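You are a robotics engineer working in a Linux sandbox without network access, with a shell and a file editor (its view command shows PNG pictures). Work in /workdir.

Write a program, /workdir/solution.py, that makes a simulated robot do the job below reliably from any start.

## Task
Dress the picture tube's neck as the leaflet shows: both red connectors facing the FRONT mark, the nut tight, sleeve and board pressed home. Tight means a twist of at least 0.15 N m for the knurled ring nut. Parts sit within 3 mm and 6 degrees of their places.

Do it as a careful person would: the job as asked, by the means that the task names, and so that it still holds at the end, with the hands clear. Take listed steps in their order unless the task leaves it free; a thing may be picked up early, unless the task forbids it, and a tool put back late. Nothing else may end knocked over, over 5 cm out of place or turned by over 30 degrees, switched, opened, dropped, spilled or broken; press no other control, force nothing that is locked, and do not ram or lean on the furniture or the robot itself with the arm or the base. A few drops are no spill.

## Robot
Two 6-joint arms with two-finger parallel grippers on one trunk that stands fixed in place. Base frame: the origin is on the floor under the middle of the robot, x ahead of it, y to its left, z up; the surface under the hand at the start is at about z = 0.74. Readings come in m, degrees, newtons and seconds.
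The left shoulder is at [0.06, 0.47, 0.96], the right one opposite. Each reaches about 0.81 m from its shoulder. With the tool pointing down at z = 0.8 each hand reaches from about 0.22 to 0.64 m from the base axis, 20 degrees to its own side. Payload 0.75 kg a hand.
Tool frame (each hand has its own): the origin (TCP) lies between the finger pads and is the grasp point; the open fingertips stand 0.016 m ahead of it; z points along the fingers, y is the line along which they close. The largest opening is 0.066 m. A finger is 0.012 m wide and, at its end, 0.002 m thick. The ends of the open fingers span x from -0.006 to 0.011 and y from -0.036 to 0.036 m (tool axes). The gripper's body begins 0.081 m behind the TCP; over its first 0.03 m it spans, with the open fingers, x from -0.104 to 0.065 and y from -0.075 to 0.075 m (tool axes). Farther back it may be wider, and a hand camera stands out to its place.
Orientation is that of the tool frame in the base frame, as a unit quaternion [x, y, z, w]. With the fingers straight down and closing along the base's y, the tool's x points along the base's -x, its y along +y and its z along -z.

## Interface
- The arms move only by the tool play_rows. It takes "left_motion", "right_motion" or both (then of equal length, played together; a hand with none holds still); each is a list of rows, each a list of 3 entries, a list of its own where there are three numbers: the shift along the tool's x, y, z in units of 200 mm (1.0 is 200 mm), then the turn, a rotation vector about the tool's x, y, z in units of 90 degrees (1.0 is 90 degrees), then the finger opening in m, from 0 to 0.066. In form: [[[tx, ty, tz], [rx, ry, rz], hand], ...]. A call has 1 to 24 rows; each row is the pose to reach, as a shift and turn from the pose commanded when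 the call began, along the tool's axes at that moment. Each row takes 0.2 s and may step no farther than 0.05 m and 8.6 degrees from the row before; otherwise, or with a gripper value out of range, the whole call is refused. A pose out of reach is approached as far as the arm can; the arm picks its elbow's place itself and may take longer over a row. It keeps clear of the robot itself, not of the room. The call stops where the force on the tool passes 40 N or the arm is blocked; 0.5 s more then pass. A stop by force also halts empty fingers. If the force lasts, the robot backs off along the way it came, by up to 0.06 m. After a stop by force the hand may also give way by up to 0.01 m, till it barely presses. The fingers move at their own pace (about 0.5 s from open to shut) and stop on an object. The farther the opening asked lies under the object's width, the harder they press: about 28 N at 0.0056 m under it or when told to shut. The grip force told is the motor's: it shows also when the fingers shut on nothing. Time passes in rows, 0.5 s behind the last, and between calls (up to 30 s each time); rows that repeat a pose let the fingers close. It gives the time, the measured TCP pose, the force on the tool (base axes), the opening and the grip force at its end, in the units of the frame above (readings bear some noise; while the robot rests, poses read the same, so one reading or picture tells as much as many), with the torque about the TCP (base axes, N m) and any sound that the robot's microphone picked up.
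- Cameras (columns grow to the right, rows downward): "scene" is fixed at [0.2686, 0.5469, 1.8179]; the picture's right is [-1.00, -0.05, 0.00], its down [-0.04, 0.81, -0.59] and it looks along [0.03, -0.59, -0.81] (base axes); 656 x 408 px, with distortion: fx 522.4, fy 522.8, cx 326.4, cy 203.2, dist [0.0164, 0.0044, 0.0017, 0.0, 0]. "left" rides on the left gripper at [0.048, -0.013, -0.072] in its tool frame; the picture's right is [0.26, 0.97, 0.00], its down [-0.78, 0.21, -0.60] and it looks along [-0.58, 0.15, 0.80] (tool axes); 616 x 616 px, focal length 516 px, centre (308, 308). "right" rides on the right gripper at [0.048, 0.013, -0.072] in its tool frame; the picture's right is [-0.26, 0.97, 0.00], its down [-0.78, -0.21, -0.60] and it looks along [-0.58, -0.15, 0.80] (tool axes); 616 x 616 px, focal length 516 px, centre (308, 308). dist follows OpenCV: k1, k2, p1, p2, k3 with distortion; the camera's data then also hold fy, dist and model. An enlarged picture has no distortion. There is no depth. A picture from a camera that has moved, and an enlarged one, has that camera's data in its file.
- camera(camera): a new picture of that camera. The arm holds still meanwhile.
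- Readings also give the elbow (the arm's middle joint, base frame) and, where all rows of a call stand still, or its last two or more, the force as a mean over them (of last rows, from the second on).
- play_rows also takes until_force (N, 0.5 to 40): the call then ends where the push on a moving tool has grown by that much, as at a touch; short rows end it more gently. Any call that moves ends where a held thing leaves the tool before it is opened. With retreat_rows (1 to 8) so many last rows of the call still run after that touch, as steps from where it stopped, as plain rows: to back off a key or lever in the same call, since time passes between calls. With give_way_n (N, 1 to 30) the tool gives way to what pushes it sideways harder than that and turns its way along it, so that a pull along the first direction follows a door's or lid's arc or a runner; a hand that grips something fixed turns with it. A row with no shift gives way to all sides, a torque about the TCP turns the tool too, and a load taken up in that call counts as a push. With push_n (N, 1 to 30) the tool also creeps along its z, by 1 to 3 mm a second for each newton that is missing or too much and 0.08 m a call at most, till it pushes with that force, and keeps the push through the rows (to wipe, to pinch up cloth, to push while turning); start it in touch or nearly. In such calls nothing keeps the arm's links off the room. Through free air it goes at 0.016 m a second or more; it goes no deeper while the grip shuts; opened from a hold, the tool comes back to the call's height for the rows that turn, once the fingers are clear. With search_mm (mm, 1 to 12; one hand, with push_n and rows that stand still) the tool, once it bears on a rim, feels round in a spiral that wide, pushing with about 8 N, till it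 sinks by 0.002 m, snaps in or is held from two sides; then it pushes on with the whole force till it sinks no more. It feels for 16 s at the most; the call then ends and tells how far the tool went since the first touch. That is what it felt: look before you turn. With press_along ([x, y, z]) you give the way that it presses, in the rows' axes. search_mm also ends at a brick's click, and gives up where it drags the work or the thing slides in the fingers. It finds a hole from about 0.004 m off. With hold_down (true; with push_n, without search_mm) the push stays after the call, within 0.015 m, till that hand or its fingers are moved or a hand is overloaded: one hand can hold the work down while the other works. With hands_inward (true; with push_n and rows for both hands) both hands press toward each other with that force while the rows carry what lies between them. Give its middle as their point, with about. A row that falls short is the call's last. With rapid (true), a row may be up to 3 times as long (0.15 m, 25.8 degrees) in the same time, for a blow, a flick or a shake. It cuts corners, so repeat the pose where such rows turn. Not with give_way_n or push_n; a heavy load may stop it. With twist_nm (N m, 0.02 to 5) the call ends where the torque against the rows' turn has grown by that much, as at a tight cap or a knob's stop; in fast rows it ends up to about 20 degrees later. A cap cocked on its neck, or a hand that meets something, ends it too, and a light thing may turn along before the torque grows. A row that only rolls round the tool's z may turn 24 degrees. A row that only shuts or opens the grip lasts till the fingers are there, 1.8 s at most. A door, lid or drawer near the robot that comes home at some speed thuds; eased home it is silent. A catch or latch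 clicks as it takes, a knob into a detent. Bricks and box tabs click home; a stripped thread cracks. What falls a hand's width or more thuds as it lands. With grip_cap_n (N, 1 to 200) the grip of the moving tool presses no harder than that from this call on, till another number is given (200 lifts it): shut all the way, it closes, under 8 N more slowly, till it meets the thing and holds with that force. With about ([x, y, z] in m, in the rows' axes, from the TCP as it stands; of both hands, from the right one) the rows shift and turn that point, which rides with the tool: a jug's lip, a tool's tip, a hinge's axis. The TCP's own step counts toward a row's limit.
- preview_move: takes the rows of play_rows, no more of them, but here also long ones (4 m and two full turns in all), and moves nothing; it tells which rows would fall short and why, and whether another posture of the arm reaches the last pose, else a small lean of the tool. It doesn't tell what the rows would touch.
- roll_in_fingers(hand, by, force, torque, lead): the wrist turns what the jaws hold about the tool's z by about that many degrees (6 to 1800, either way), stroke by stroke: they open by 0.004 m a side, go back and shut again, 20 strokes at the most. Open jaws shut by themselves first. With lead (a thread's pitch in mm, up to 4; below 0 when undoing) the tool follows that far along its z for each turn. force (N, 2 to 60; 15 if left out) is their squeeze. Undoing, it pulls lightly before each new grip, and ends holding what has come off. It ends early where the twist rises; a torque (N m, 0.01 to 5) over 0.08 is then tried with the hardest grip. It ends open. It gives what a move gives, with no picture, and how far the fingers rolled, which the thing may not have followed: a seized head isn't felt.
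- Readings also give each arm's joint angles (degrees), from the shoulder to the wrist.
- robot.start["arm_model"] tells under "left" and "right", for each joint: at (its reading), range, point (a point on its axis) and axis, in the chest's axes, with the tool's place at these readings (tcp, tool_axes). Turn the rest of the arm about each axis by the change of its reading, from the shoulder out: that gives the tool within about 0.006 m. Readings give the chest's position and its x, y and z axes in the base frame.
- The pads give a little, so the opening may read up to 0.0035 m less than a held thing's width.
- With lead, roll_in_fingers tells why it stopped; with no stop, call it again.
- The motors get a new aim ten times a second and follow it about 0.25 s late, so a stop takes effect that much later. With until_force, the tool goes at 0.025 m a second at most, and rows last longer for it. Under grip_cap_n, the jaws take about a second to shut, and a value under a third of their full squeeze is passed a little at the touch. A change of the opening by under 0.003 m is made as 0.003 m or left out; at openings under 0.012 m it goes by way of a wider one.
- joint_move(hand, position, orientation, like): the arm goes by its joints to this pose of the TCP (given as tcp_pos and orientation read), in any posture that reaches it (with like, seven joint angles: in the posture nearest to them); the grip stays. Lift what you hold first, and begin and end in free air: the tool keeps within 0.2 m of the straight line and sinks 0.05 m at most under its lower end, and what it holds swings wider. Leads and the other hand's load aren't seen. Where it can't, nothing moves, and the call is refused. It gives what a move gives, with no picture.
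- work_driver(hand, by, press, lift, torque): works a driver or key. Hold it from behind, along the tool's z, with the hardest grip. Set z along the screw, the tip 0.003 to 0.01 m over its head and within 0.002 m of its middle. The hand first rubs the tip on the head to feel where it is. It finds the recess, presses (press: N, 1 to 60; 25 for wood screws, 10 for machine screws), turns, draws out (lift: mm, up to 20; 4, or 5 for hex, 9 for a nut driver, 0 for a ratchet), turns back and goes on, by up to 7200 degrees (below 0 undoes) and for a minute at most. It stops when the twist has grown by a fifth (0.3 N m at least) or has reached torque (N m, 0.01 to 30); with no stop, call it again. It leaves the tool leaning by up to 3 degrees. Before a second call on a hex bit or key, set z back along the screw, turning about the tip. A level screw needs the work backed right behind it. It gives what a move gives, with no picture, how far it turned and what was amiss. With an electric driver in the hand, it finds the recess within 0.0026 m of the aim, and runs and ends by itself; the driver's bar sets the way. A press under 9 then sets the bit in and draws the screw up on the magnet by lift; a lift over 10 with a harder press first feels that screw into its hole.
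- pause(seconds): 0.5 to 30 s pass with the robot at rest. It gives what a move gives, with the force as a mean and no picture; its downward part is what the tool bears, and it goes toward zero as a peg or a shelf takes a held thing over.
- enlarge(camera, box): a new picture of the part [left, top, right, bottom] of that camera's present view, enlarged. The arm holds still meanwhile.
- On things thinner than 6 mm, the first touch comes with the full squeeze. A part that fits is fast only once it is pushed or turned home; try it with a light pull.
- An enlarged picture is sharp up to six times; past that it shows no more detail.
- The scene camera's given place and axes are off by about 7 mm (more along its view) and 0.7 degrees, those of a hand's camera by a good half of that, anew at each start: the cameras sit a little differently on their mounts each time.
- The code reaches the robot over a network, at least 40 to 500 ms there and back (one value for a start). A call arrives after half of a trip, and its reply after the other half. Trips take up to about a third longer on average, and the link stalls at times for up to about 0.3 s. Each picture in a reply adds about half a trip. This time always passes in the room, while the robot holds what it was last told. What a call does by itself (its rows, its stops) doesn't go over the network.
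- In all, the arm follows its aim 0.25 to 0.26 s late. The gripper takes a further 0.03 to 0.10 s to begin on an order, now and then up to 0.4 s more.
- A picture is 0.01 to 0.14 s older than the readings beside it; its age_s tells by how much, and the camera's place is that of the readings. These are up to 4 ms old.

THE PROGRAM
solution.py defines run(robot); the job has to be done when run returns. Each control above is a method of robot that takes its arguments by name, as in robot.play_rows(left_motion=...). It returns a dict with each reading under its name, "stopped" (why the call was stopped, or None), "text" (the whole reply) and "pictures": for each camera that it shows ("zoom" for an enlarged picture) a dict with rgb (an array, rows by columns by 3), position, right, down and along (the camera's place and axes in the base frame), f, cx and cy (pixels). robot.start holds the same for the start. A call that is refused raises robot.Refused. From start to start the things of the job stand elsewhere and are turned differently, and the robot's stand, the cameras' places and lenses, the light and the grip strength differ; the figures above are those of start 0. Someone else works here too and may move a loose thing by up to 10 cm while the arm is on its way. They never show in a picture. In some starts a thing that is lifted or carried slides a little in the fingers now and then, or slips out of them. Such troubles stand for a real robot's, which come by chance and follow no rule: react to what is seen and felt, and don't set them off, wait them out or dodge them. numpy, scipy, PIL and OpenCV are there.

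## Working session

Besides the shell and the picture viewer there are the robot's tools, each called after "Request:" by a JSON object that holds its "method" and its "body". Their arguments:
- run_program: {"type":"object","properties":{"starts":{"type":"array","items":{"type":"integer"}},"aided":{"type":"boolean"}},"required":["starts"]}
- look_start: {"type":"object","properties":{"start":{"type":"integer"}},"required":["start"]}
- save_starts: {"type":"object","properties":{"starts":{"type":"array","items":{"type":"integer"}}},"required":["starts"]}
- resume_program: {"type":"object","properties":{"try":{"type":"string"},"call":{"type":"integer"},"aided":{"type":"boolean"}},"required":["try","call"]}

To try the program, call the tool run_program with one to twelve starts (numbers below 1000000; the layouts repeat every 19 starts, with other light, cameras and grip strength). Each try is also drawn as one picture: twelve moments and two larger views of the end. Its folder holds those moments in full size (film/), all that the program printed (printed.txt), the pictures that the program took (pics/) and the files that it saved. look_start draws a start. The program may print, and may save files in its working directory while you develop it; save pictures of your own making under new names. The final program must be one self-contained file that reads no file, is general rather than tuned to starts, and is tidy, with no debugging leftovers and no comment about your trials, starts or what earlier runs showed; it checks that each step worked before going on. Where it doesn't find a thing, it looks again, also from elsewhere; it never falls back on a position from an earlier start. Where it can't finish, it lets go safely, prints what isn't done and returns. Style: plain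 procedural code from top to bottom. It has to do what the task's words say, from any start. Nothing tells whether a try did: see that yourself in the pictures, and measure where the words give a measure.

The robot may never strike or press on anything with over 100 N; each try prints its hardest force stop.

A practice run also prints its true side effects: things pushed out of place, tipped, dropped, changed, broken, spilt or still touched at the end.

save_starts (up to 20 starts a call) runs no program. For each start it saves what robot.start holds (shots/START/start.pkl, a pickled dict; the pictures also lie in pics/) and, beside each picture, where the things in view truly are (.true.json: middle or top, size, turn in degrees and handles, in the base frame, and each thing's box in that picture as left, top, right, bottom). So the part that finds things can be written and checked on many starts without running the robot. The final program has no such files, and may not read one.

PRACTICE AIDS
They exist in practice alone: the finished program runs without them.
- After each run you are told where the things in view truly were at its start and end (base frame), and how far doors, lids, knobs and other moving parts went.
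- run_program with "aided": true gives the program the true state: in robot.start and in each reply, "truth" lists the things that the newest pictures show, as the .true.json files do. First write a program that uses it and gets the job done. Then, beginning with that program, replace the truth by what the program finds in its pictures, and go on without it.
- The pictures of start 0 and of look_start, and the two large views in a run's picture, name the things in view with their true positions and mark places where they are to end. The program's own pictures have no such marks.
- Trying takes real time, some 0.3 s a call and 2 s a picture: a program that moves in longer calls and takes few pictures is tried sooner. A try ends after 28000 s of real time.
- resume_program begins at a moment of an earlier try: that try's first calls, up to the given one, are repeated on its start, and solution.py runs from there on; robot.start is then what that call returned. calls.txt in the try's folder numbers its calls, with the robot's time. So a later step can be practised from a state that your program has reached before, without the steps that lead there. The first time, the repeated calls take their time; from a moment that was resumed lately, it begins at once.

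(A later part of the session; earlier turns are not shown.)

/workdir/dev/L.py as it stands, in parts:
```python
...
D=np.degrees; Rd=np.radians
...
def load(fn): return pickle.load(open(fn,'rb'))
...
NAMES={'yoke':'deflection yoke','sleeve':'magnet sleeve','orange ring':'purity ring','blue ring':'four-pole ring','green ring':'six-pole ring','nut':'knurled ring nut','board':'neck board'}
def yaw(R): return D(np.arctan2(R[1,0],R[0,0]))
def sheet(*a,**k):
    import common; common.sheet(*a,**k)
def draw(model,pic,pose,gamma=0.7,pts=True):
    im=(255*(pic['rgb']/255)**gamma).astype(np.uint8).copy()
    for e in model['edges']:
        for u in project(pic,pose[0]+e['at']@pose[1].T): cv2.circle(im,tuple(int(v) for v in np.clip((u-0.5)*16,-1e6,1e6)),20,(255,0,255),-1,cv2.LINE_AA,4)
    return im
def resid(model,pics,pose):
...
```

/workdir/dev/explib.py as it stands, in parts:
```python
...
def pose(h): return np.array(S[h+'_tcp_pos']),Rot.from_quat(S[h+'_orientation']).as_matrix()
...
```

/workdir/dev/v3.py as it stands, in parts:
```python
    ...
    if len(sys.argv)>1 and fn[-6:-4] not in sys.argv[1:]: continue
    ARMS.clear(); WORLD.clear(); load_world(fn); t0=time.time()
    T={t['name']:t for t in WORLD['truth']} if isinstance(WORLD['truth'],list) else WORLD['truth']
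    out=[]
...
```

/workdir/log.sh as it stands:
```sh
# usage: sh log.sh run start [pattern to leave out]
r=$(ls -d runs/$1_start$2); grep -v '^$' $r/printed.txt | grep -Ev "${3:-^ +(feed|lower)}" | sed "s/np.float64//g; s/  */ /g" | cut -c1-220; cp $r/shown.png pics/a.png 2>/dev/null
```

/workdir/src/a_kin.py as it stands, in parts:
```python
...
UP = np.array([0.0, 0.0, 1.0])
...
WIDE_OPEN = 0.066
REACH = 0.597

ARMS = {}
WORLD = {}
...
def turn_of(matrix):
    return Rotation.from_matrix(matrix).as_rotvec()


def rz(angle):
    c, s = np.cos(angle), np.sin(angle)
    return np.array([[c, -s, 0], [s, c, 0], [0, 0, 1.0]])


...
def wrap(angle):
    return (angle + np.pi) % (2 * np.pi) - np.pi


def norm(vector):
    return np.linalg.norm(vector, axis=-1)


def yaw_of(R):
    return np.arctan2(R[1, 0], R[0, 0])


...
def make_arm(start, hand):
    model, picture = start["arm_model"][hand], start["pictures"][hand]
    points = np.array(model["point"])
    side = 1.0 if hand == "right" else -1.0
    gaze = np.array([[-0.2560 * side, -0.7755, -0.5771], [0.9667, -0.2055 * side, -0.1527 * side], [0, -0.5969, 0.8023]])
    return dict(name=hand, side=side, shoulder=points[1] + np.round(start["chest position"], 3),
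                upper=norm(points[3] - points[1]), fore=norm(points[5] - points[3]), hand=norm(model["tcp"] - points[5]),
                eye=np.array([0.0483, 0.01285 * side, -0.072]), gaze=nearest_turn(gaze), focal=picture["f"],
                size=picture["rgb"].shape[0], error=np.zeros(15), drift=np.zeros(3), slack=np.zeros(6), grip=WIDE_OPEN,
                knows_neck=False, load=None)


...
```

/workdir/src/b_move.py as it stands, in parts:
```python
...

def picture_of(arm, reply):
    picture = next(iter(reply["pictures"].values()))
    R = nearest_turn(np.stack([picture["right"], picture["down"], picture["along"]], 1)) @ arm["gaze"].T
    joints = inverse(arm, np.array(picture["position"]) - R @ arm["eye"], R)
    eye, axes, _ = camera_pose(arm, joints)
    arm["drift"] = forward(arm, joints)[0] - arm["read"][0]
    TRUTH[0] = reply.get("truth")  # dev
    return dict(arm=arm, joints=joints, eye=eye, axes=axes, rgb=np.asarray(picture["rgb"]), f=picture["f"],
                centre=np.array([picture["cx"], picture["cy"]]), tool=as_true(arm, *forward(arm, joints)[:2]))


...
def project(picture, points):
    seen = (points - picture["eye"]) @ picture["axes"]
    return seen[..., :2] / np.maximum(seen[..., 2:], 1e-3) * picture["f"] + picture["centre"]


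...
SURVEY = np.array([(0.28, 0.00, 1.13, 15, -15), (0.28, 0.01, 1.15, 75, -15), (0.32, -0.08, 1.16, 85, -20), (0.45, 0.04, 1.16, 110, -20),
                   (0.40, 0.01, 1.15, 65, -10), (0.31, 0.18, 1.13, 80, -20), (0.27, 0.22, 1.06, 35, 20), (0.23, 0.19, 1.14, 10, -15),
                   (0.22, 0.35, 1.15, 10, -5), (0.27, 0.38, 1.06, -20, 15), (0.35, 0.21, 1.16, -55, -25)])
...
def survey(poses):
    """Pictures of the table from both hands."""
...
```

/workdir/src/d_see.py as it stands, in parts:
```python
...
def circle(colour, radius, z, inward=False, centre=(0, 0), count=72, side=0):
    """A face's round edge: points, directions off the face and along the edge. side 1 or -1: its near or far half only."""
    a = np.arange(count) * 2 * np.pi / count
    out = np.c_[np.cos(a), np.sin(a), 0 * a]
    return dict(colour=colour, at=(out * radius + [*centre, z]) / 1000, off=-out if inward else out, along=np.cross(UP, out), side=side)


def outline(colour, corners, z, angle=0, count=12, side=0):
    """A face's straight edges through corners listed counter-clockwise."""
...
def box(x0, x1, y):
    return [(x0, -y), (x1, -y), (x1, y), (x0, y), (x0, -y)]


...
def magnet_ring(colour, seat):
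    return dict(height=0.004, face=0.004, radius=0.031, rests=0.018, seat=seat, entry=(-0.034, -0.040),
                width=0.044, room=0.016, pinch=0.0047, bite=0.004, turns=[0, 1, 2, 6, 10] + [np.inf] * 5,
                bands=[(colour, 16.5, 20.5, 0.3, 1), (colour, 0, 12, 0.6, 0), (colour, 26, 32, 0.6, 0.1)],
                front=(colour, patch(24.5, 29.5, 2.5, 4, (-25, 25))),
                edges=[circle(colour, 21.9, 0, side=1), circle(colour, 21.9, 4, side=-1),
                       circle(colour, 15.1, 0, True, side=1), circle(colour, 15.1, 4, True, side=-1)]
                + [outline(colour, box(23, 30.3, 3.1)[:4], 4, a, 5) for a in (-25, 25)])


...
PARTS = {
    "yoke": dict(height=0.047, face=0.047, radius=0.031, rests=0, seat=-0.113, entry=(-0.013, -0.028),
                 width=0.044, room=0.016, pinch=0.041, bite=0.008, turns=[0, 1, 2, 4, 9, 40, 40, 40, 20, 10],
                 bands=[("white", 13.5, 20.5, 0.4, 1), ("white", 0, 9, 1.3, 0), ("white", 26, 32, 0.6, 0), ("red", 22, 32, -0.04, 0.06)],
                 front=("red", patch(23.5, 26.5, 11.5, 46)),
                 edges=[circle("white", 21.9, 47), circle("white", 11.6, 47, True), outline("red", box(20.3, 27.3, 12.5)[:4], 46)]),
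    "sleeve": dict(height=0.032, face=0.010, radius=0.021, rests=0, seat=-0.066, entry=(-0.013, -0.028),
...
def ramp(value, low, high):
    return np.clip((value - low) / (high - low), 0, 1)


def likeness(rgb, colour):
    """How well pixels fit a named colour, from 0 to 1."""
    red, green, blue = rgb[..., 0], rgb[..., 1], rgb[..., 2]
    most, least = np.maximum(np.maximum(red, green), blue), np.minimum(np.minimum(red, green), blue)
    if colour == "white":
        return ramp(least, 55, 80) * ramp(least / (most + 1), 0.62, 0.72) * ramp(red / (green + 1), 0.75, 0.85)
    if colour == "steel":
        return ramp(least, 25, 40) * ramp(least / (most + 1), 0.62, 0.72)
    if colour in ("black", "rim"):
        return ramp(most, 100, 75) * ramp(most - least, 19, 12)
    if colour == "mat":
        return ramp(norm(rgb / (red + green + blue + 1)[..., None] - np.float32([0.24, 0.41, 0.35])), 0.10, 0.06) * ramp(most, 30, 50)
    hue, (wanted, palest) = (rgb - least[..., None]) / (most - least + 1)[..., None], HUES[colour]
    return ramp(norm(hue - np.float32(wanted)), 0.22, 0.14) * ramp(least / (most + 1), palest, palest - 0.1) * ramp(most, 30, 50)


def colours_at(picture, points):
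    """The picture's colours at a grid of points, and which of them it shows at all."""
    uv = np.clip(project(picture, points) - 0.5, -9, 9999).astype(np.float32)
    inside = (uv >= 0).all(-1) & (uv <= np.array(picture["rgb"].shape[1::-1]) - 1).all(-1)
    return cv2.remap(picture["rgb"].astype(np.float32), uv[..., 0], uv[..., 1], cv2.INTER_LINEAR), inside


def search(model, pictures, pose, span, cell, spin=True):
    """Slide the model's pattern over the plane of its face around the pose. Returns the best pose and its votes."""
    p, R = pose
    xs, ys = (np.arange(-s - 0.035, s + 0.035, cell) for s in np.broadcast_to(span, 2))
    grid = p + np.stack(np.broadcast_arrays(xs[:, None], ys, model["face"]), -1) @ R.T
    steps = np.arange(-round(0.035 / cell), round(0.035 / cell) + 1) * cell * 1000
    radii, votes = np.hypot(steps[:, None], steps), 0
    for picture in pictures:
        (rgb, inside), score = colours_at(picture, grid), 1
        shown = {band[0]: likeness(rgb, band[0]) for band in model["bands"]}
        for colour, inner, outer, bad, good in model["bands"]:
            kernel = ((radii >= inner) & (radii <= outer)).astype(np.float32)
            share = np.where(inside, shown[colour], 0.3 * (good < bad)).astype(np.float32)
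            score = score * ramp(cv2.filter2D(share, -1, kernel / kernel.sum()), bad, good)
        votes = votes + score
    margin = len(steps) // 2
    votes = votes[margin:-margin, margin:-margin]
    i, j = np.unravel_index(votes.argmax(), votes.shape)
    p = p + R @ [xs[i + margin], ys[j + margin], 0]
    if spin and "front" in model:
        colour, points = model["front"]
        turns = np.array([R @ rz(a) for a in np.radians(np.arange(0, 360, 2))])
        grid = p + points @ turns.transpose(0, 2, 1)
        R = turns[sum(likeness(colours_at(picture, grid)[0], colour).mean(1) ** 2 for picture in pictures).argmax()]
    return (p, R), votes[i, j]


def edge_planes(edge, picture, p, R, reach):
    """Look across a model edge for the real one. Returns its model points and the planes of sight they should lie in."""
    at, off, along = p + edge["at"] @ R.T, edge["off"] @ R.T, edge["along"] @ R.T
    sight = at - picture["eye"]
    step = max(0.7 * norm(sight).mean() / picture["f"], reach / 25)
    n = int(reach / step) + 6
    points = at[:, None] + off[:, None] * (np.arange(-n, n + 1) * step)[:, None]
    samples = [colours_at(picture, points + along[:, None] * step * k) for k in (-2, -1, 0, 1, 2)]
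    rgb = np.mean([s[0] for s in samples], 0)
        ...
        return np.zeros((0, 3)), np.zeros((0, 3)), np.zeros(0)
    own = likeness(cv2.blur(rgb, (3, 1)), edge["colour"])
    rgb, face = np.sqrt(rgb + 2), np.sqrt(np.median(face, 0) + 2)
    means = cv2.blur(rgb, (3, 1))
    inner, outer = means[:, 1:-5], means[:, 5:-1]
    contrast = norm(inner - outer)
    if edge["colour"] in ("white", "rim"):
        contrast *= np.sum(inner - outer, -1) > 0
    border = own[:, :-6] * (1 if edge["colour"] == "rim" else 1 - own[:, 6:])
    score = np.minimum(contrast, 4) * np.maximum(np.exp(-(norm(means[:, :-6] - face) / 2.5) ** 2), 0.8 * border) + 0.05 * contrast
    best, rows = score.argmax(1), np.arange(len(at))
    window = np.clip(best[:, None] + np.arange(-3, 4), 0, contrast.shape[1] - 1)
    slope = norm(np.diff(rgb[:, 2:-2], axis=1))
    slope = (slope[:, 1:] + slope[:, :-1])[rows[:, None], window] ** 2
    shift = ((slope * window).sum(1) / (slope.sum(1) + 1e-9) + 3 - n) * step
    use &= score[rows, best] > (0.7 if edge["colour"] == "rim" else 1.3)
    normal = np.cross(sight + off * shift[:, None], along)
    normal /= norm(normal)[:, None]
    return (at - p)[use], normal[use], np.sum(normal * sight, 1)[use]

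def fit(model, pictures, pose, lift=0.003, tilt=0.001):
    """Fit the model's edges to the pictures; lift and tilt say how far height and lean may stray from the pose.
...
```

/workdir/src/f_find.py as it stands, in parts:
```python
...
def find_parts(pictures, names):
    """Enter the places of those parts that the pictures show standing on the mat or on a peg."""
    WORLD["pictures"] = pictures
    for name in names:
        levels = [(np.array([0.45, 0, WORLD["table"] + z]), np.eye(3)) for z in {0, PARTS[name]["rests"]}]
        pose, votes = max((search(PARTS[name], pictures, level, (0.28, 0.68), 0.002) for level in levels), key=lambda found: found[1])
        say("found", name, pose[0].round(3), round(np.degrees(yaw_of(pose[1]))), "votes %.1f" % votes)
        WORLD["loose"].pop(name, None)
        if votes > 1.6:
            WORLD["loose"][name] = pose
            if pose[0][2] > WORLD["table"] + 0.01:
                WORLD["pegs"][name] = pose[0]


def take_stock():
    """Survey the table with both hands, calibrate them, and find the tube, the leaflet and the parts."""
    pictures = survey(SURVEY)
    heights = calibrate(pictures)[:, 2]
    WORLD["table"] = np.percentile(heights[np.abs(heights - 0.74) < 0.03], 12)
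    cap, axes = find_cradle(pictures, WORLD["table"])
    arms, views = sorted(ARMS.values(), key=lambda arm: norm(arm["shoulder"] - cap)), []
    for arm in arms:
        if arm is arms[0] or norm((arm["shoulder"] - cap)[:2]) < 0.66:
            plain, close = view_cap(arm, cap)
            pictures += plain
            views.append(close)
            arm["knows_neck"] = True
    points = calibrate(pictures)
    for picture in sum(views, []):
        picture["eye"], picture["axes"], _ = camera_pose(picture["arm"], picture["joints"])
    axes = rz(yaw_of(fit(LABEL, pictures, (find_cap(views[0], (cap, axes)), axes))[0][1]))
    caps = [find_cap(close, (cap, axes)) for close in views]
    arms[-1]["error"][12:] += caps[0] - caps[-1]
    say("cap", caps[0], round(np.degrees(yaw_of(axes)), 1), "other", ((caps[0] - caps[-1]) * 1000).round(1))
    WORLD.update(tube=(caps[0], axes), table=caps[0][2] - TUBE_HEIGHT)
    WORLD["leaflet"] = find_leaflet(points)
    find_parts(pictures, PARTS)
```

```bash
cd /workdir && sh log.sh 032 46 'xxx' | sed -n '/leg blue/,/CHECKPOINT blue/p' | cut -c1-130; sh log.sh 032 56 | sed -n '/leg orange/,/CHECKPOINT orange/p' | cut -c1-130;  python3 - <<'E'
import sys; sys.path.insert(0,'/workdir/dev')
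from L import *
ims=[]
F=load('runs/032_start46/fits.pkl'); ims+=[draw(PARTS[n],p,q) for n,p,q in F[25:29]]
F=load('runs/032_start56/fits.pkl'); ims+=[draw(PARTS[n],p,q) for n,p,q in F[13:16]+F[17:18]]
sheet(ims,'pics/a.png',4,0.6)
E
```

```text
leg blue ring right lean 0 turn 140 cost 17 None
#23 inspect blue ring [-0.3 -0.9 0.5] -3.5 votes 1.00 agree 0.68
#24 inspect blue ring [0.2 0.4 0.2] -0.3 votes 1.00 agree 0.63
#25 held blue ring [-0.8 0. 13.3] moved [-0.3 -0.4 -0.6] [0.3 0.6 9.3] agree 0.63 open 42.9
#26 held blue ring [-0.9 0. 13.4] moved [-0.1 -0. 0.1] [-0.1 -0.4 -0.1] agree 0.84 open 42.9
#27 held blue ring [ 0.6 -0. 13.3] moved [ 1.5 -0. -0.1] [ 0.3 0.1 -2.7] agree 0.84 open 42.9
 feed [ 0.6 -1.1 5.1] [1. 0. 2.]
 feed [-1.1 -0.3 -3.3] [-0. -0. 1.]
 feed [ 0.2 -0.6 -10.5] [1. 0. 2.]
 feed [ 0.4 -0.5 -18.4] [0. 0. 1.]
 feed [ 0.7 -0.1 -24.7] [-0. 0. 2.]
 feed [ -0.4 -0.9 -29.2] [-2. -0. 0.]
 feed [ 0. 0.3 -29.3] [1. 1. 2.]
 feed [ 0.4 0.7 -31.5] [1. 1. 1.]
 feed [ -0.1 0.1 -33.7] [1. 1. 1.]
 feed [ -0.5 -0.1 -35.3] [-0. 1. 1.]
 feed [ -1.2 -0.6 -39. ] [-5. -3. -1.]
 feed [ 0.4 0. -40. ] [-2. -2. 1.]
 feed [ 0.8 0.3 -42.1] [2. 0. 2.]
 lower [ 0.9 -0.1 -30.4] lag [ 1.4 -0.7 5. ] -0.2 F [ 0. -0. 3.] o 42.9
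 lower [ 0.9 0. -33.2] lag [ 1.4 -0.6 5.2] -0.2 F [-1. -1. 3.] o 42.9
 lower [ 0.9 -0.2 -35.9] lag [ 1.4 -0.7 5.5] -0.2 F [-0. -2. 7.] o 42.9
bottom blue ring 3.8 snaps 1
#28 on neck blue ring [0.2 0.3 0.5] [-0.2 -0. 8.4] agree 0.55
CHECKPOINT blue 422.4
leg orange ring right lean 14 turn 220 cost 25 None
#12 inspect orange ring [ 1.1 0.3 -1.1] -0.4 votes 1.00 agree 0.59
#13 inspect orange ring [ 0.2 -0.3 -0.1] -0.1 votes 0.99 agree 0.63
#14 held orange ring [-0.1 0.1 14.6] moved [-0.3 -0.6 -0.2] [ 1. -0.1 4.7] agree 0.51 open 42.9
#15 held orange ring [-0.2 0.1 14.8] moved [-0.2 0. 0.2] [ 0. -0.6 0.1] agree 0.72 open 42.9
#16 held orange ring [-0.4 0. 15.1] moved [-0.2 -0.1 0.3] [ 0.3 -0.4 0. ] agree 0.74 open 42.9
bottom orange ring 1.5 snaps 1
#17 on neck orange ring [ 0.4 0.5 -0.1] [0.2 0.2 0. ] agree 0.44
CHECKPOINT orange 342.1
```

View /workdir/pics/a.png

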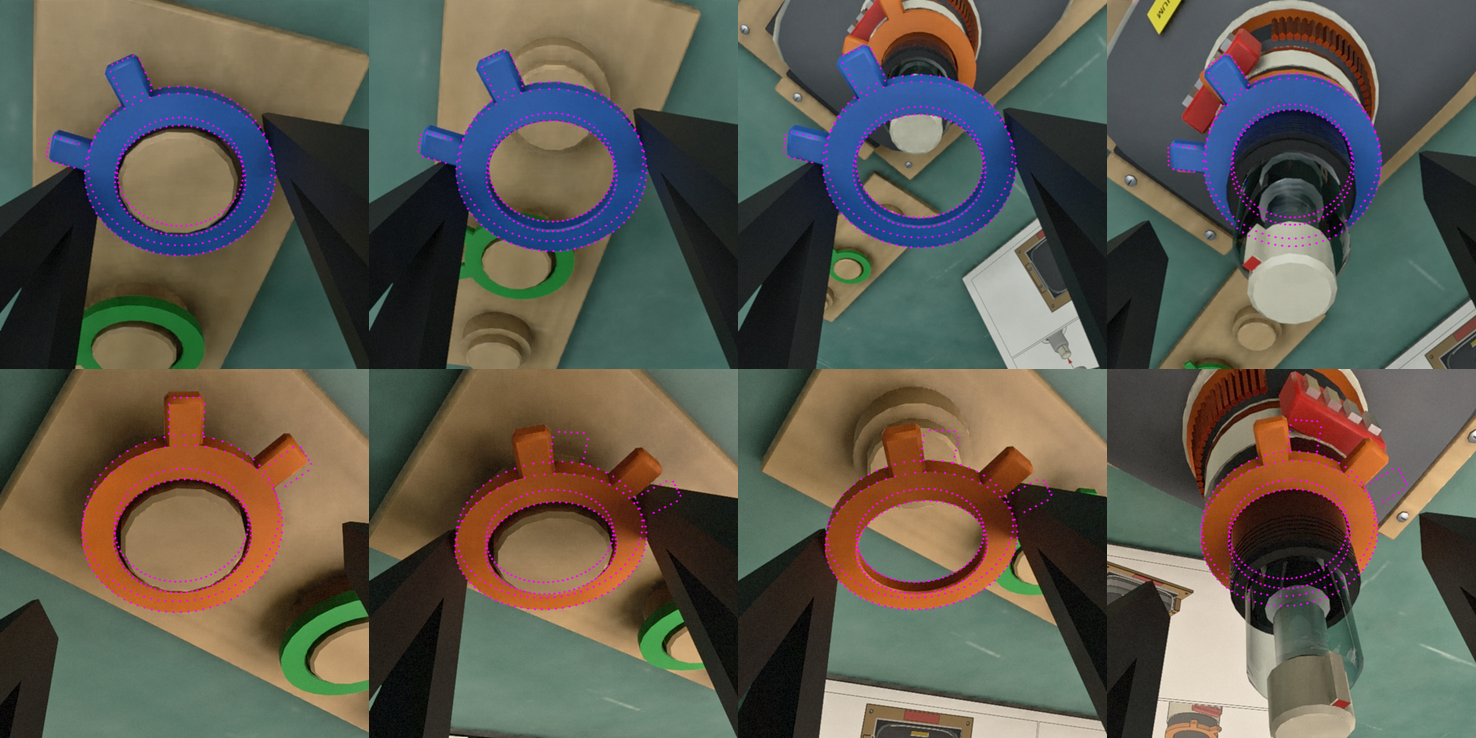

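```bash
cd /workdir && python3 - <<'E'
import glob,re
rows=[]
for f in sorted(glob.glob('runs/03[02]_*/printed.txt')):
    L=[l for l in open(f) if re.search('leg |held |on neck',l)]
    for i,l in enumerate(L):
        m=re.match(r'leg (\w+) ring (\w+) lean (-?\d+) turn (\d+) cost (\d+) (.*)',l)
        if m and 'held' in L[i+1]:
            r=re.findall(r'\[([^\]]*)\]',L[i+1])[2].split()[2]
            n=[x for x in L[i+1:i+8] if 'on neck' in x]
            rows.append((int(m[4]),int(m[3]),m[2][0],float(r),re.findall(r'\[([^\]]*)\]',n[0])[1].split()[2] if n and '[' in n[0] else '',m[6][:4]!='None'))
import collections
d=collections.defaultdict(list)
for t,l,h,r,n,s in sorted(rows): d[t].append('%s%d:%.0f/%s%s'%(h,l,r,n,'*'*s))
for t in d: print(t,' '.join(d[t]))
E
```

```text
0 r0:-1/-1.5 r0:-1/0.7 r0:0/-1.2 r0:1/-1.1
20 r0:-0/2.1
40 r14:0/-1.6
140 r0:4/-0.9 r0:5/-0.1 r0:7/2.7 r0:9/-1. r0:9/8.4 r0:10/1.4 r14:4/0.3
170 r0:-0/0. r14:0/1.4 r35:-4/0.7
180 r0:-0/-0.1 r0:-0/0.3 r0:0/0.3 r21:0/-1.
200 r0:-2/-0.2 r0:2/0.2
210 r7:-0/0.3 r21:-1/-0.2
220 r0:-4/0.3 r0:-3/0.5 r0:-3/2.1 r0:-2/-0.1 r7:-7/-1.7 r14:-5/0.2 r14:5/0. r21:-8/0.5 r21:-4/-2.2
320 r0:-1/-1.7 r0:-0/-1.6
350 r7:-0/-2.
```

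```bash
cd /workdir && python3 - <<'E'
def sub(fn,a,b):
    s=open(fn).read(); assert s.count(a)==1,(fn,a,s.count(a)); open(fn,'w').write(s.replace(a,b))
sub('src/a_kin.py','knows_neck=False, load=None)','gains=np.ones(3), knows_neck=False, load=None)')
sub('src/b_move.py','def picture_of(arm, reply):','''def tinted(rgb, gains):
    return np.clip(rgb * gains + 0.5, 0, 255).astype(np.uint8)


def balance(pictures):
    """Scale each camera's colours so that the mat, which fills most of its pictures, looks as in white light."""
    for arm in ARMS.values():
        own = [picture for picture in pictures if picture["arm"] is arm]
        pixels = np.concatenate([picture["rgb"][::4, ::4].reshape(-1, 3) for picture in own])
        arm["gains"] = MAT / np.median(pixels[(pixels[:, 0] < 0.92 * pixels[:, 1]) & (pixels[:, 1] > 30)], 0)
        for picture in own:
            picture["rgb"] = tinted(picture["rgb"], arm["gains"])


def picture_of(arm, reply):''')
sub('src/b_move.py','rgb=np.asarray(picture["rgb"])','rgb=tinted(picture["rgb"], arm["gains"])')
sub('src/a_kin.py','REACH = 0.597\n','REACH = 0.597\nMAT = np.float32([59, 90, 85])\n')
sub('src/f_find.py','    pictures = survey(SURVEY)\n','    pictures = survey(SURVEY)\n    balance(pictures)\n')
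sub('src/d_see.py','np.float32([0.24, 0.41, 0.35])','MAT / MAT.sum()')
sub('src/d_see.py','ramp(most, 100, 75) * ramp(most - least, 19, 12)','ramp(most, 110, 85) * ramp(0.85 * most - least, 8, 3)')
sub('src/d_see.py','0.10, 0.06) * ramp(most, 30, 50)','0.07, 0.04) * ramp(most, 30, 50)')
s=open('src/d_see.py').read()
s+='''

def best_fit(model, picture, guesses, lift, tilt):
    """The best fit that any of the guesses leads to; the later ones are tried only while none is good."""
    best = (None, -1)
    for k, guess in enumerate(guesses):
        if k < 2 or best[1] < 0.6:
            best = max(best, fit(model, [picture], guess, lift, tilt), key=lambda found: found[1])
    return best
'''
open('src/d_see.py','w').write(s)
E
cat > dev/data.py <<'E'
import sys; sys.path.insert(0,'/workdir/dev')
from L import *
import glob
def fits(pattern):
    for d in sorted(glob.glob('/workdir/runs/'+pattern)):
        try: F=load(d+'/fits.pkl'); A,W=load(d+'/ck_stock.pkl')
        except Exception: continue
        g={}
        for side,sl in ((1,slice(0,11)),(-1,slice(11,22))):
            px=np.concatenate([p['rgb'][::4,::4].reshape(-1,3) for p in W['pictures'][sl]])
            g[side]=MAT/np.median(px[(px[:,0]<0.92*px[:,1])&(px[:,1]>30)],0)
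        for i,(n,p,q) in enumerate(F):
            side=1 if ((p['eye']-p['tool'][0])@p['tool'][1])[1]>0 else -1
            p['rgb']=tinted(p['rgb'],g[side]); T={t['name']:t for t in p.get('truth') or []}
            yield d.split('_start')[-1],i,n,p,q,T.get(NAMES[n]),W
E
python3 - <<'E'
s=open('/workdir/dev/v3.py').read()
s=s.replace("t0=time.time()\n","t0=time.time(); balance(WORLD['pictures'])\n",1)
open('/workdir/dev/v3.py','w').write(s)
E
python3 dev/v3.py | cut -c1-125
```

```text
19 yok 7.5 e6 o0 | sle 9.1 e6 o4 | ora 5.2 e4 o2 | blu 10.1 e6 o3 | gre 6.0 e3 o0 | nut 10.5 e4 o0 | boa 6.7 e4 o3 leaf [ 599
20 yok 9.7 e2 o2 | sle 10.9 e3 o0 | ora 9.1 e2 o0 | blu 10.5 e4 o0 | gre 10.7 e2 o0 | nut 7.0 e4 o0 | boa 7.7 e1 o3 leaf [ 61
21 yok 10.3 e2 o0 | sle 11.4 e2 o2 | ora 7.0 e5 o2 | blu 9.7 e3 o0 | gre 7.4 e5 o2 | nut 9.8 e3 o0 | boa 7.9 e2 o2 leaf [702.
22 yok 11.0 e4 o2 | sle 8.7 e4 o0 | ora 9.8 e-1 o2 | blu 10.6 e2 o2 | gre 10.3 e4 o3 | nut 10.6 e4 o0 | boa 6.5 e5 o2 leaf [6
23 yok 9.0 e4 o0 | sle 10.8 e1 o2 | ora 10.3 e1 o2 | blu 9.7 e4 o2 | gre 9.6 e3 o2 | nut 7.3 e3 o2 | boa 7.5 e1 o2 leaf [748.
24 yok 12.6 e1 o0 | sle 8.7 e1 o2 | ora 7.2 e5 o2 | blu 11.0 e3 o2 | gre 7.8 e3 o0 | nut 7.9 e3 o2 | boa 6.3 e3 o3 leaf [663.
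26 yok 12.1 e10 o4 | sle 10.8 e4 o3 | ora 5.4 e12 o0 | blu 8.1 e10 o0 | gre 5.4 e12 o0 | nut 7.0 e7 o2 | boa 8.1 e5 o2 leaf [
27 yok 9.4 e3 o0 | sle 10.8 e1 o3 | ora 7.8 e4 o2 | blu 13.8 e3 o3 | gre 9.8 e2 o0 | nut 9.2 e-1 o2 | boa 6.0 e2 o2 leaf [ 68
28 yok 7.9 e3 o0 | sle 10.2 e5 o2 | ora 9.5 e1 o0 | blu 12.9 e5 o0 | gre 9.9 e4 o3 | nut 7.0 e3 o0 | boa 6.2 e3 o2 leaf [ 682
29 yok 10.8 e4 o0 | sle 14.0 e3 o4 | ora 9.7 e-1 o0 | blu 10.9 e5 o0 | gre 8.6 e-1 o0 | nut 8.5 e3 o2 | boa 7.1 e1 o3 leaf [ 
30 yok 9.7 e2 o2 | sle 9.4 e2 o0 | ora 5.8 e2 o3 | blu 10.7 e4 o2 | gre 8.1 e4 o2 | nut 9.2 e2 o2 | boa 7.4 e1 o2 leaf [703. 
31 yok 10.3 e8 o0 | sle 11.2 e5 o0 | ora 9.5 e14 o2 | blu 9.4 e11 o2 | gre 10.4 e12 o2 | nut 9.5 e7 o2 | boa 7.4 e5 o2 leaf [
32 yok 9.2 e1 o2 | sle 8.4 e2 o3 | ora 8.1 e2 o0 | blu 11.9 e3 o0 | gre 9.9 e1 o0 | nut 8.8 e1 o0 | boa 7.9 e-1 o4 leaf [641.
33 yok 8.0 e9 o0 | sle 9.8 e8 o2 | ora 7.2 e-1 o3 | blu 11.3 e-1 o0 | gre 9.2 e-1 o2 | nut 7.3 e8 o0 | boa 4.9 e5 o2 leaf [68
34 yok 7.4 e9 o2 | sle 9.7 e6 o4 | ora 8.3 e8 o2 | blu 11.2 e5 o0 | gre 9.2 e6 o0 | nut 8.4 e5 o2 | boa 6.6 e4 o3 leaf [ 624.
35 yok 10.5 e10 o0 | sle 10.7 e8 o0 | ora 8.2 e9 o0 | blu 12.0 e6 o0 | gre 9.4 e9 o0 | nut 8.1 e5 o0 | boa 5.2 e6 o3 leaf [ 6
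36 yok 12.4 e6 o3 | sle 10.5 e2 o4 | ora 8.2 e4 o0 | blu 13.1 e2 o0 | gre 11.4 e3 o0 | nut 9.0 e3 o2 | boa 6.1 e2 o2 leaf [ 6
```

```bash
cd /workdir && cat > dev/x3.py <<'E'
from data import *
rng=np.random.default_rng(0); import collections
def standing(model,picture,pose,span):
    p,R=search(model,[picture],pose,span,0.0007)[0]
    nearby=[(p+rz(a)[:,0]*r,R) for r in (0.006,0.012) for a in np.arange(6)*np.pi/3]
    return best_fit(model,picture,[(p,R),pose]+nearby,0.002,0.001)
S=collections.defaultdict(list); ims=[]; t0=time.time()
for s,i,n,p,q,t,W in fits('032_*'):
    if p['by']!='inspect' or not t: continue
    c=np.array(t['centre']); 
    guess=(np.r_[q[0][:2]+rng.uniform(-0.003,0.003,2),q[0][2]],q[1]@rz(rng.uniform(-.1,.1)))
    f,a=standing(PARTS[n],p,guess,0.018)
    e=norm((f[0]-c)[:2])*1000; ye=D(wrap(yaw_of(f[1])-Rd(t['yaw']-90))) if 'front' in PARTS[n] else 0
    if e>25: S['away'].append(a); continue
    S[n].append((a,ye,norm(f[0]-q[0])*1000))
    if a<0.5 or abs(ye)>2.5: print(s,i,n,'agree %.2f yaw %.1f off %.1f'%(a,ye,e)); ims.append(draw(PARTS[n],p,f))
for n,v in S.items():
    v=np.array(v); print(n,len(v),*( [v.round(2)] if v.ndim==1 else ['agree min %.2f med %.2f yaw mean %.1f sd %.1f'%(v[:,0].min(),np.median(v[:,0]),v[:,1].mean(),v[:,1].std())]))
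print(time.time()-t0)
if ims: sheet(ims[:10],'pics/a.png',5,0.5)
E
cd dev && python3 -c "import os; os.chdir('/workdir'); import sys; sys.path.insert(0,'dev'); exec(open('dev/x3.py').read())"
```

```text
42 50 board agree 0.44 yaw -1.2 off 2.5
43 9 yoke agree 0.83 yaw -32.1 off 0.7
44 31 green ring agree 0.58 yaw -2.9 off 6.0
47 29 green ring agree 0.59 yaw -3.6 off 3.2
51 51 board agree 0.46 yaw 0.1 off 0.5
yoke 39 agree min 0.83 med 0.92 yaw mean -0.9 sd 5.1
sleeve 32 agree min 0.60 med 0.76 yaw mean 0.0 sd 0.0
orange ring 20 agree min 0.53 med 0.61 yaw mean -0.8 sd 1.2
blue ring 20 agree min 0.52 med 0.62 yaw mean -0.6 sd 0.9
green ring 20 agree min 0.51 med 0.58 yaw mean -0.7 sd 1.2
nut 20 agree min 0.88 med 0.96 yaw mean 0.0 sd 0.0
board 32 agree min 0.44 med 0.60 yaw mean 0.1 sd 0.7
away 2 [0.03 0.07]
50.20096516609192
```

View /workdir/pics/a.png

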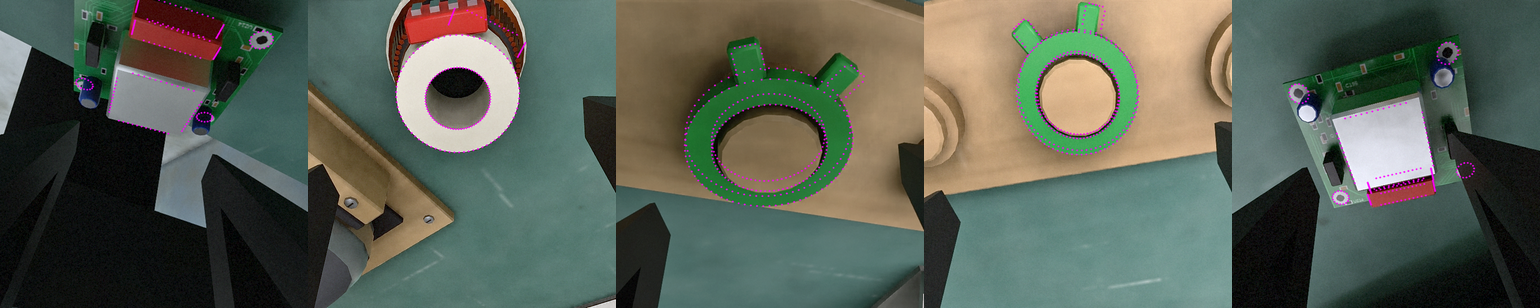

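```bash
cd /workdir && cat > dev/sub.py <<'E'
def sub(fn,a,b):
    fn='/workdir/src/'+[f for f in __import__('os').listdir('/workdir/src') if f.startswith(fn)][0]
    s=open(fn).read(); assert s.count(a)==1,(fn,a,s.count(a)); open(fn,'w').write(s.replace(a,b))
def between(fn,a,b,new):
    fn='/workdir/src/'+[f for f in __import__('os').listdir('/workdir/src') if f.startswith(fn)][0]
    s=open(fn).read(); i=s.index(a); j=s.index(b,i) if b else len(s); open(fn,'w').write(s[:i]+new+s[j:])
E
python3 - <<'E'
import sys; sys.path.insert(0,'dev')
from sub import *
sub('d','def search(model, pictures, pose, span, cell, spin=True):','def search(model, pictures, pose, span, cell):')
between('d','    p = p + R @ [xs[i + margin]','def edge_planes','''    return (p + R @ [xs[i + margin], ys[j + margin], 0], R), votes[i, j]


def spun(model, pictures, pose):
    """The pose, turned about its axis to where the pictures show the part's front."""
    if "front" not in model:
        return pose
    colour, points = model["front"]
    turns = np.array([pose[1] @ rz(a) for a in np.radians(np.arange(0, 360, 2))])
    grid = pose[0] + points @ turns.transpose(0, 2, 1)
    return pose[0], turns[sum(likeness(colours_at(picture, grid)[0], colour).mean(1) ** 2 for picture in pictures).argmax()]


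''')
between('d','def best_fit',None,'''def best_fit(model, picture, guesses, lift, tilt):
    """The best fit that the guesses lead to; they are tried in turn till one is good."""
    best = (None, -1)
    for guess in guesses:
        if best[1] < 0.55:
            best = max(best, fit(model, [picture], guess, lift, tilt), key=lambda found: found[1])
    other = spun(model, [picture], best[0])
    if norm(turn_of(other[1] @ best[0][1].T)) > 0.04:
        best = max(best, fit(model, [picture], other, lift, tilt), key=lambda found: found[1])
    return best
''')
sub('f','WORLD["loose"][name] = pose\n','WORLD["loose"][name] = spun(PARTS[name], pictures, pose)\n')
sub('d','+ [outline(colour, box(23, 30.3, 3.1)[:4], 4, a, 5) for a in (-25, 25)])','+ [outline(colour, box(23, 30.3, 3.0)[:4], z, a, 10, side) for a in (-25, 25) for z, side in ((0.4, 1), (3.6, -1))])')
sub('d','outline("red", box(20.3, 27.3, 12.5)[:4], 46)','outline("red", box(20.3, 27.3, 12.5)[:4], 46, count=20)')
E
sed -i 's/return best_fit(model,picture,\[(p,R),pose\]+nearby/return best_fit(model,picture,[(p,R)]+nearby/; s/^from data/import sys; sys.path.insert(0,"\/workdir\/dev")\nfrom data/' dev/x3.py; python3 dev/x3.py
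```

```text
41 7 sleeve agree 0.26 yaw 0.0 off 22.4
42 31 green ring agree 0.50 yaw 0.2 off 1.5
42 50 board agree 0.43 yaw -1.1 off 2.6
45 20 blue ring agree 0.55 yaw -12.4 off 9.6
45 26 green ring agree 0.48 yaw 0.2 off 10.2
46 24 blue ring agree 0.48 yaw -0.1 off 5.0
47 18 orange ring agree 0.49 yaw -0.4 off 1.6
48 8 sleeve agree 0.17 yaw 0.0 off 19.5
48 26 green ring agree 0.50 yaw 0.3 off 2.0
51 31 green ring agree 0.45 yaw 1.7 off 3.8
51 46 board agree 0.49 yaw -0.6 off 1.8
51 51 board agree 0.46 yaw 0.1 off 0.5
yoke 39 agree min 0.75 med 0.90 yaw mean -0.1 sd 0.7
sleeve 31 agree min 0.17 med 0.76 yaw mean 0.0 sd 0.0
away 3 [0.23 0.   0.1 ]
orange ring 20 agree min 0.49 med 0.56 yaw mean -0.7 sd 0.9
blue ring 20 agree min 0.48 med 0.55 yaw mean -0.8 sd 2.8
green ring 20 agree min 0.45 med 0.53 yaw mean -0.2 sd 1.0
nut 20 agree min 0.88 med 0.96 yaw mean 0.0 sd 0.0
board 32 agree min 0.43 med 0.59 yaw mean 0.0 sd 0.6
48.62527775764465
```

```bash
cd /workdir && sed -i 's/if a<0.5 or abs(ye)>2.5:/if a<0.42 or abs(ye)>2.5:/' dev/x3.py; python3 dev/x3.py | head -3
```

```text
41 7 sleeve agree 0.26 yaw 0.0 off 22.4
45 20 blue ring agree 0.55 yaw -12.4 off 9.6
48 8 sleeve agree 0.17 yaw 0.0 off 19.5
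```

View /workdir/pics/a.png

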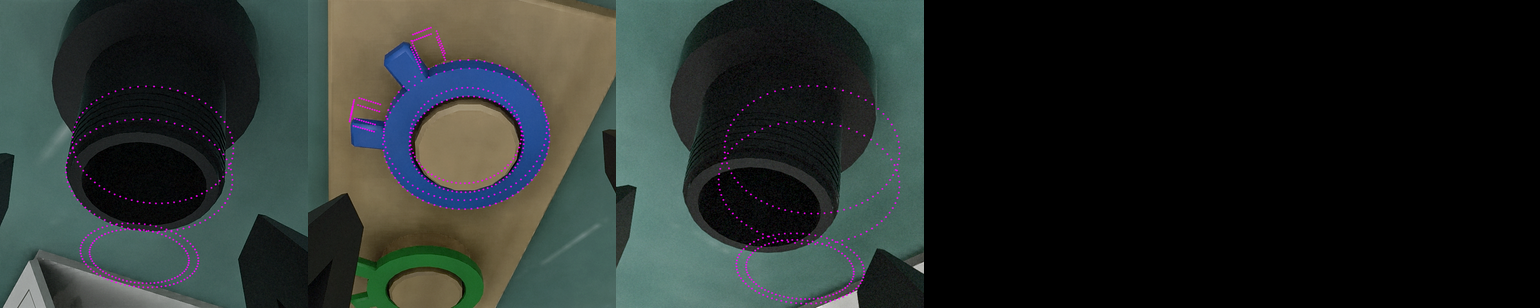

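```bash
cd /workdir && cat > dev/x4.py <<'E'
import sys; sys.path.insert(0,"/workdir/dev")
from data import *
for s,i,n,p,q,t,W in fits('032_start45'):
    if i not in (20,26): continue
    m=PARTS[n]; o=spun(m,[p],q); print(D(turn_of(o[1]@q[1].T)), yaw(q[1]), t['yaw']-90)
    for d in (-12,-8,-4,0,4,8):
        f,a=fit(m,[p],(q[0],q[1]@rz(Rd(d))),0.002); print(d,round(yaw(f[1]),1),round(a,2))
    print(resid(m,[p],q))
E
python3 dev/x4.py
```

```text
[0. 0. 0.] 139.64171858176934 -219.0
-12 125.9 0.52
-8 128.6 0.55
-4 141.6 0.54
0 141.6 0.54
4 141.6 0.54
8 141.6 0.54
['blu -0.01(25)', 'blu  0.01(41)', 'blu -0.97(20)', 'blu -0.00(31)', 'blu -0.81(19)', 'blu  1.26(10)', 'blu -0.10(10)', 'blu -0.01(20)']
[0. 0. 0.] 165.26481244786254 -195.0
-12 165.2 0.48
-8 165.2 0.48
-4 165.2 0.48
0 165.2 0.48
4 165.2 0.48
8 165.2 0.48
['gre -1.06(27)', 'gre  0.01(39)', 'gre -0.73(21)', 'gre  0.00(30)', 'gre  0.06(9)', 'gre -0.26(20)', 'gre   -  ', 'gre -0.66(19)']
```

```bash
cd /workdir && python3 - <<'E'
import sys; sys.path.insert(0,'dev')
from sub import *
sub('d','''    border = own[:, :-6] * (1 if edge["colour"] == "rim" else 1 - own[:, 6:])
    score = np.minimum(contrast, 4) * np.maximum(np.exp(-(norm(means[:, :-6] - face) / 2.5) ** 2), 0.8 * border) + 0.05 * contrast
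''','''    border = own[:, :-6] * (1 if edge["colour"] == "rim" else 1 - own[:, 6:])
    alike = np.exp(-(norm(means[:, :-6] - face) / 2.5) ** 2) * (0.5 if edge["side"] else 1)
    score = np.minimum(contrast, 4) * np.maximum(alike, 0.8 * border) + 0.05 * contrast
''')
sub('d','ramp(least / (most + 1), palest, palest - 0.1) * ramp(most, 30, 50)','ramp(least / (most + 1), palest, palest - 0.1) * ramp(most, 18, 32)')
E
sed -i 's/\[(p,R)\]+nearby/[(p,R),pose]+nearby/' dev/x3.py; python3 dev/x4.py;  python3 dev/x3.py
```

```text
[0. 0. 0.] 139.64171858176934 -219.0
-12 125.8 0.53
-8 140.6 0.57
-4 140.6 0.57
0 140.6 0.57
4 140.6 0.57
8 140.6 0.57
['blu -0.01(24)', 'blu  0.02(41)', 'blu -0.63(21)', 'blu  0.01(31)', 'blu -0.81(19)', 'blu  1.25(4)', 'blu -0.09(10)', 'blu -0.00(20)']
[0. 0. 0.] 165.26481244786254 -195.0
-12 160.7 0.44
-8 165.0 0.5
-4 165.0 0.5
0 165.0 0.5
4 165.0 0.5
8 165.0 0.5
['gre -1.06(27)', 'gre  0.01(39)', 'gre -0.82(24)', 'gre  0.00(30)', 'gre  0.07(9)', 'gre  0.86(12)', 'gre   -  ', 'gre  0.03(16)']
44 18 orange ring agree 0.54 yaw -2.7 off 5.8
yoke 39 agree min 0.79 med 0.90 yaw mean -0.1 sd 0.7
sleeve 32 agree min 0.56 med 0.74 yaw mean 0.0 sd 0.0
orange ring 20 agree min 0.52 med 0.57 yaw mean -0.2 sd 1.0
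blue ring 20 agree min 0.52 med 0.58 yaw mean -0.4 sd 0.5
green ring 20 agree min 0.47 med 0.56 yaw mean -0.3 sd 0.6
nut 20 agree min 0.88 med 0.96 yaw mean 0.0 sd 0.0
board 32 agree min 0.46 med 0.60 yaw mean 0.0 sd 0.6
away 2 [0.03 0.1 ]
35.82012343406677
```

```bash
cd /workdir && cat > dev/x4.py <<'E'
import sys; sys.path.insert(0,"/workdir/dev")
from data import *
ims=[]
for s,i,n,p,q,t,W in fits('032_start45'):
    if i not in (26,29): continue
    m=PARTS[n]; f,a=fit(m,[p],q,0.002); print(resid(m,[p],f),a)
    im=(255*(p['rgb']/255)**0.7).astype(np.uint8).copy()
    for e in m['edges']:
        at=f[0]+e['at']@f[1].T; use=e['side']*np.sum((e['off']@f[1].T)*(at-p['eye']),1)<=0
        for u in project(p,at[use]): cv2.circle(im,tuple(int(v) for v in (u-0.5)*16),16,(255,0,255),-1,cv2.LINE_AA,4)
    ims.append(im[40:540,40:560])
sheet(ims,'pics/a.png',2,1.3)
E
python3 dev/x4.py
```

```text
['gre -1.06(27)', 'gre  0.00(39)', 'gre -0.87(23)', 'gre -0.01(31)', 'gre -0.04(9)', 'gre  0.96(12)', 'gre -0.05(10)', 'gre  0.62(15)'] 0.4950980392156863
['gre  0.07(27)', 'gre -0.00(32)', 'gre  0.03(42)', 'gre  0.07(30)', 'gre -0.04(8)', 'gre -0.09(20)', 'gre -0.05(9)', 'gre -0.19(20)'] 0.7009803921568627
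```

View /workdir/pics/a.png

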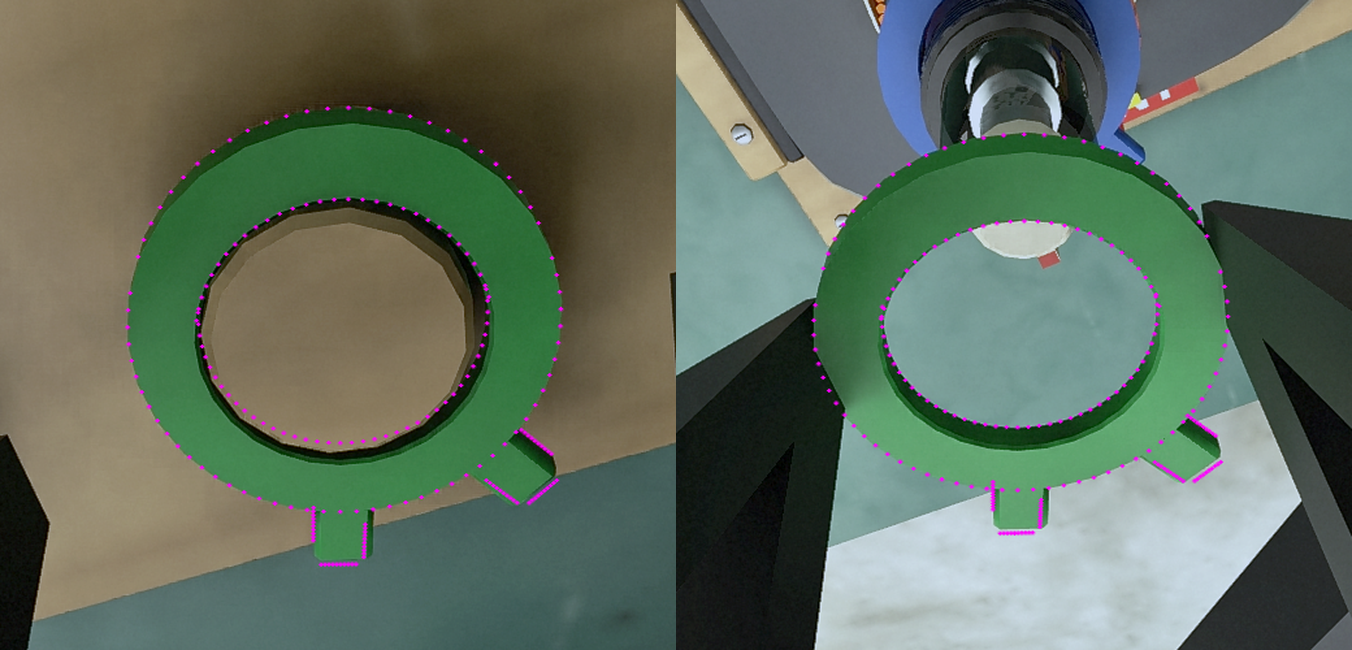

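```bash
cd /workdir && cat > dev/x5.py <<'E'
import sys; sys.path.insert(0,"/workdir/dev")
from data import *
import collections
S=collections.defaultdict(list); ims=[]
for s,i,n,p,q,t,W in fits('032_*'):
    if p['by']!='look_at_neck' or not t: continue
    m=PARTS[n]; seat=W['tube'][0]+m['seat']*UP; axes=W['tube'][1]
    f,a=best_fit(m,p,[(seat+h*UP,axes) for h in np.arange(0,0.03,0.005)],0.003,0.03)
    ye=D(wrap(yaw_of(f[1])-Rd(t['yaw']-90))) if 'front' in m else 0
    ze=(f[0][2]-seat[2])*1000-(t['centre'][2]-dict(yoke=.856,sleeve=.896,nut=.907,board=.949).get(n,0.891+m['seat']+0.057))*1000
    tilt=D(np.arccos(f[1][2,2]))
    S[n].append((a,ye,ze,tilt))
    if a<0.3 or abs(ye)>2.5 or abs(ze)>1.7 or tilt>2: print(s,i,n,'agree %.2f yaw %.1f z %.1f tilt %.1f'%(a,ye,ze,tilt)); ims.append(draw(m,p,f))
for n,v in S.items():
    v=np.array(v); print(n,len(v),'agree min %.2f med %.2f yaw %.1f sd %.1f z %.1f sd %.1f'%(v[:,0].min(),np.median(v[:,0]),v[:,1].mean(),v[:,1].std(),v[:,2].mean(),v[:,2].std()))
if ims: sheet(ims[:10],'pics/a.png',5,0.5)
E
python3 dev/x5.py
```

```text
40 48 board agree 0.57 yaw 1.5 z 2.8 tilt 0.5
41 11 sleeve agree 0.44 yaw 0.0 z 0.8 tilt 2.2
41 47 board agree 0.53 yaw 0.8 z 2.6 tilt 0.8
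42 54 board agree 0.38 yaw -3.3 z 0.7 tilt 0.4
44 54 board agree 0.49 yaw 2.5 z 2.2 tilt 1.0
45 48 board agree 0.65 yaw 1.8 z 3.6 tilt 0.8
46 16 sleeve agree 0.39 yaw 0.0 z 1.1 tilt 2.1
47 16 sleeve agree 0.47 yaw 0.0 z 0.5 tilt 2.9
48 12 sleeve agree 0.60 yaw 0.0 z -0.0 tilt 2.3
48 43 board agree 0.74 yaw -0.2 z 1.7 tilt 1.1
51 17 sleeve agree 0.43 yaw 0.0 z 0.1 tilt 2.1
yoke 11 agree min 0.46 med 0.58 yaw -0.5 sd 0.8 z 0.7 sd 0.4
sleeve 10 agree min 0.39 med 0.46 yaw 0.0 sd 0.0 z 0.7 sd 0.5
orange ring 10 agree min 0.44 med 0.47 yaw 0.1 sd 0.6 z 0.4 sd 0.4
blue ring 10 agree min 0.49 med 0.51 yaw 0.1 sd 0.5 z -0.0 sd 0.5
green ring 10 agree min 0.48 med 0.49 yaw -0.4 sd 0.6 z 0.4 sd 0.4
nut 18 agree min 0.55 med 0.67 yaw 0.0 sd 0.0 z 0.3 sd 0.3
board 9 agree min 0.38 med 0.57 yaw 0.3 sd 1.6 z 2.0 sd 0.8
```

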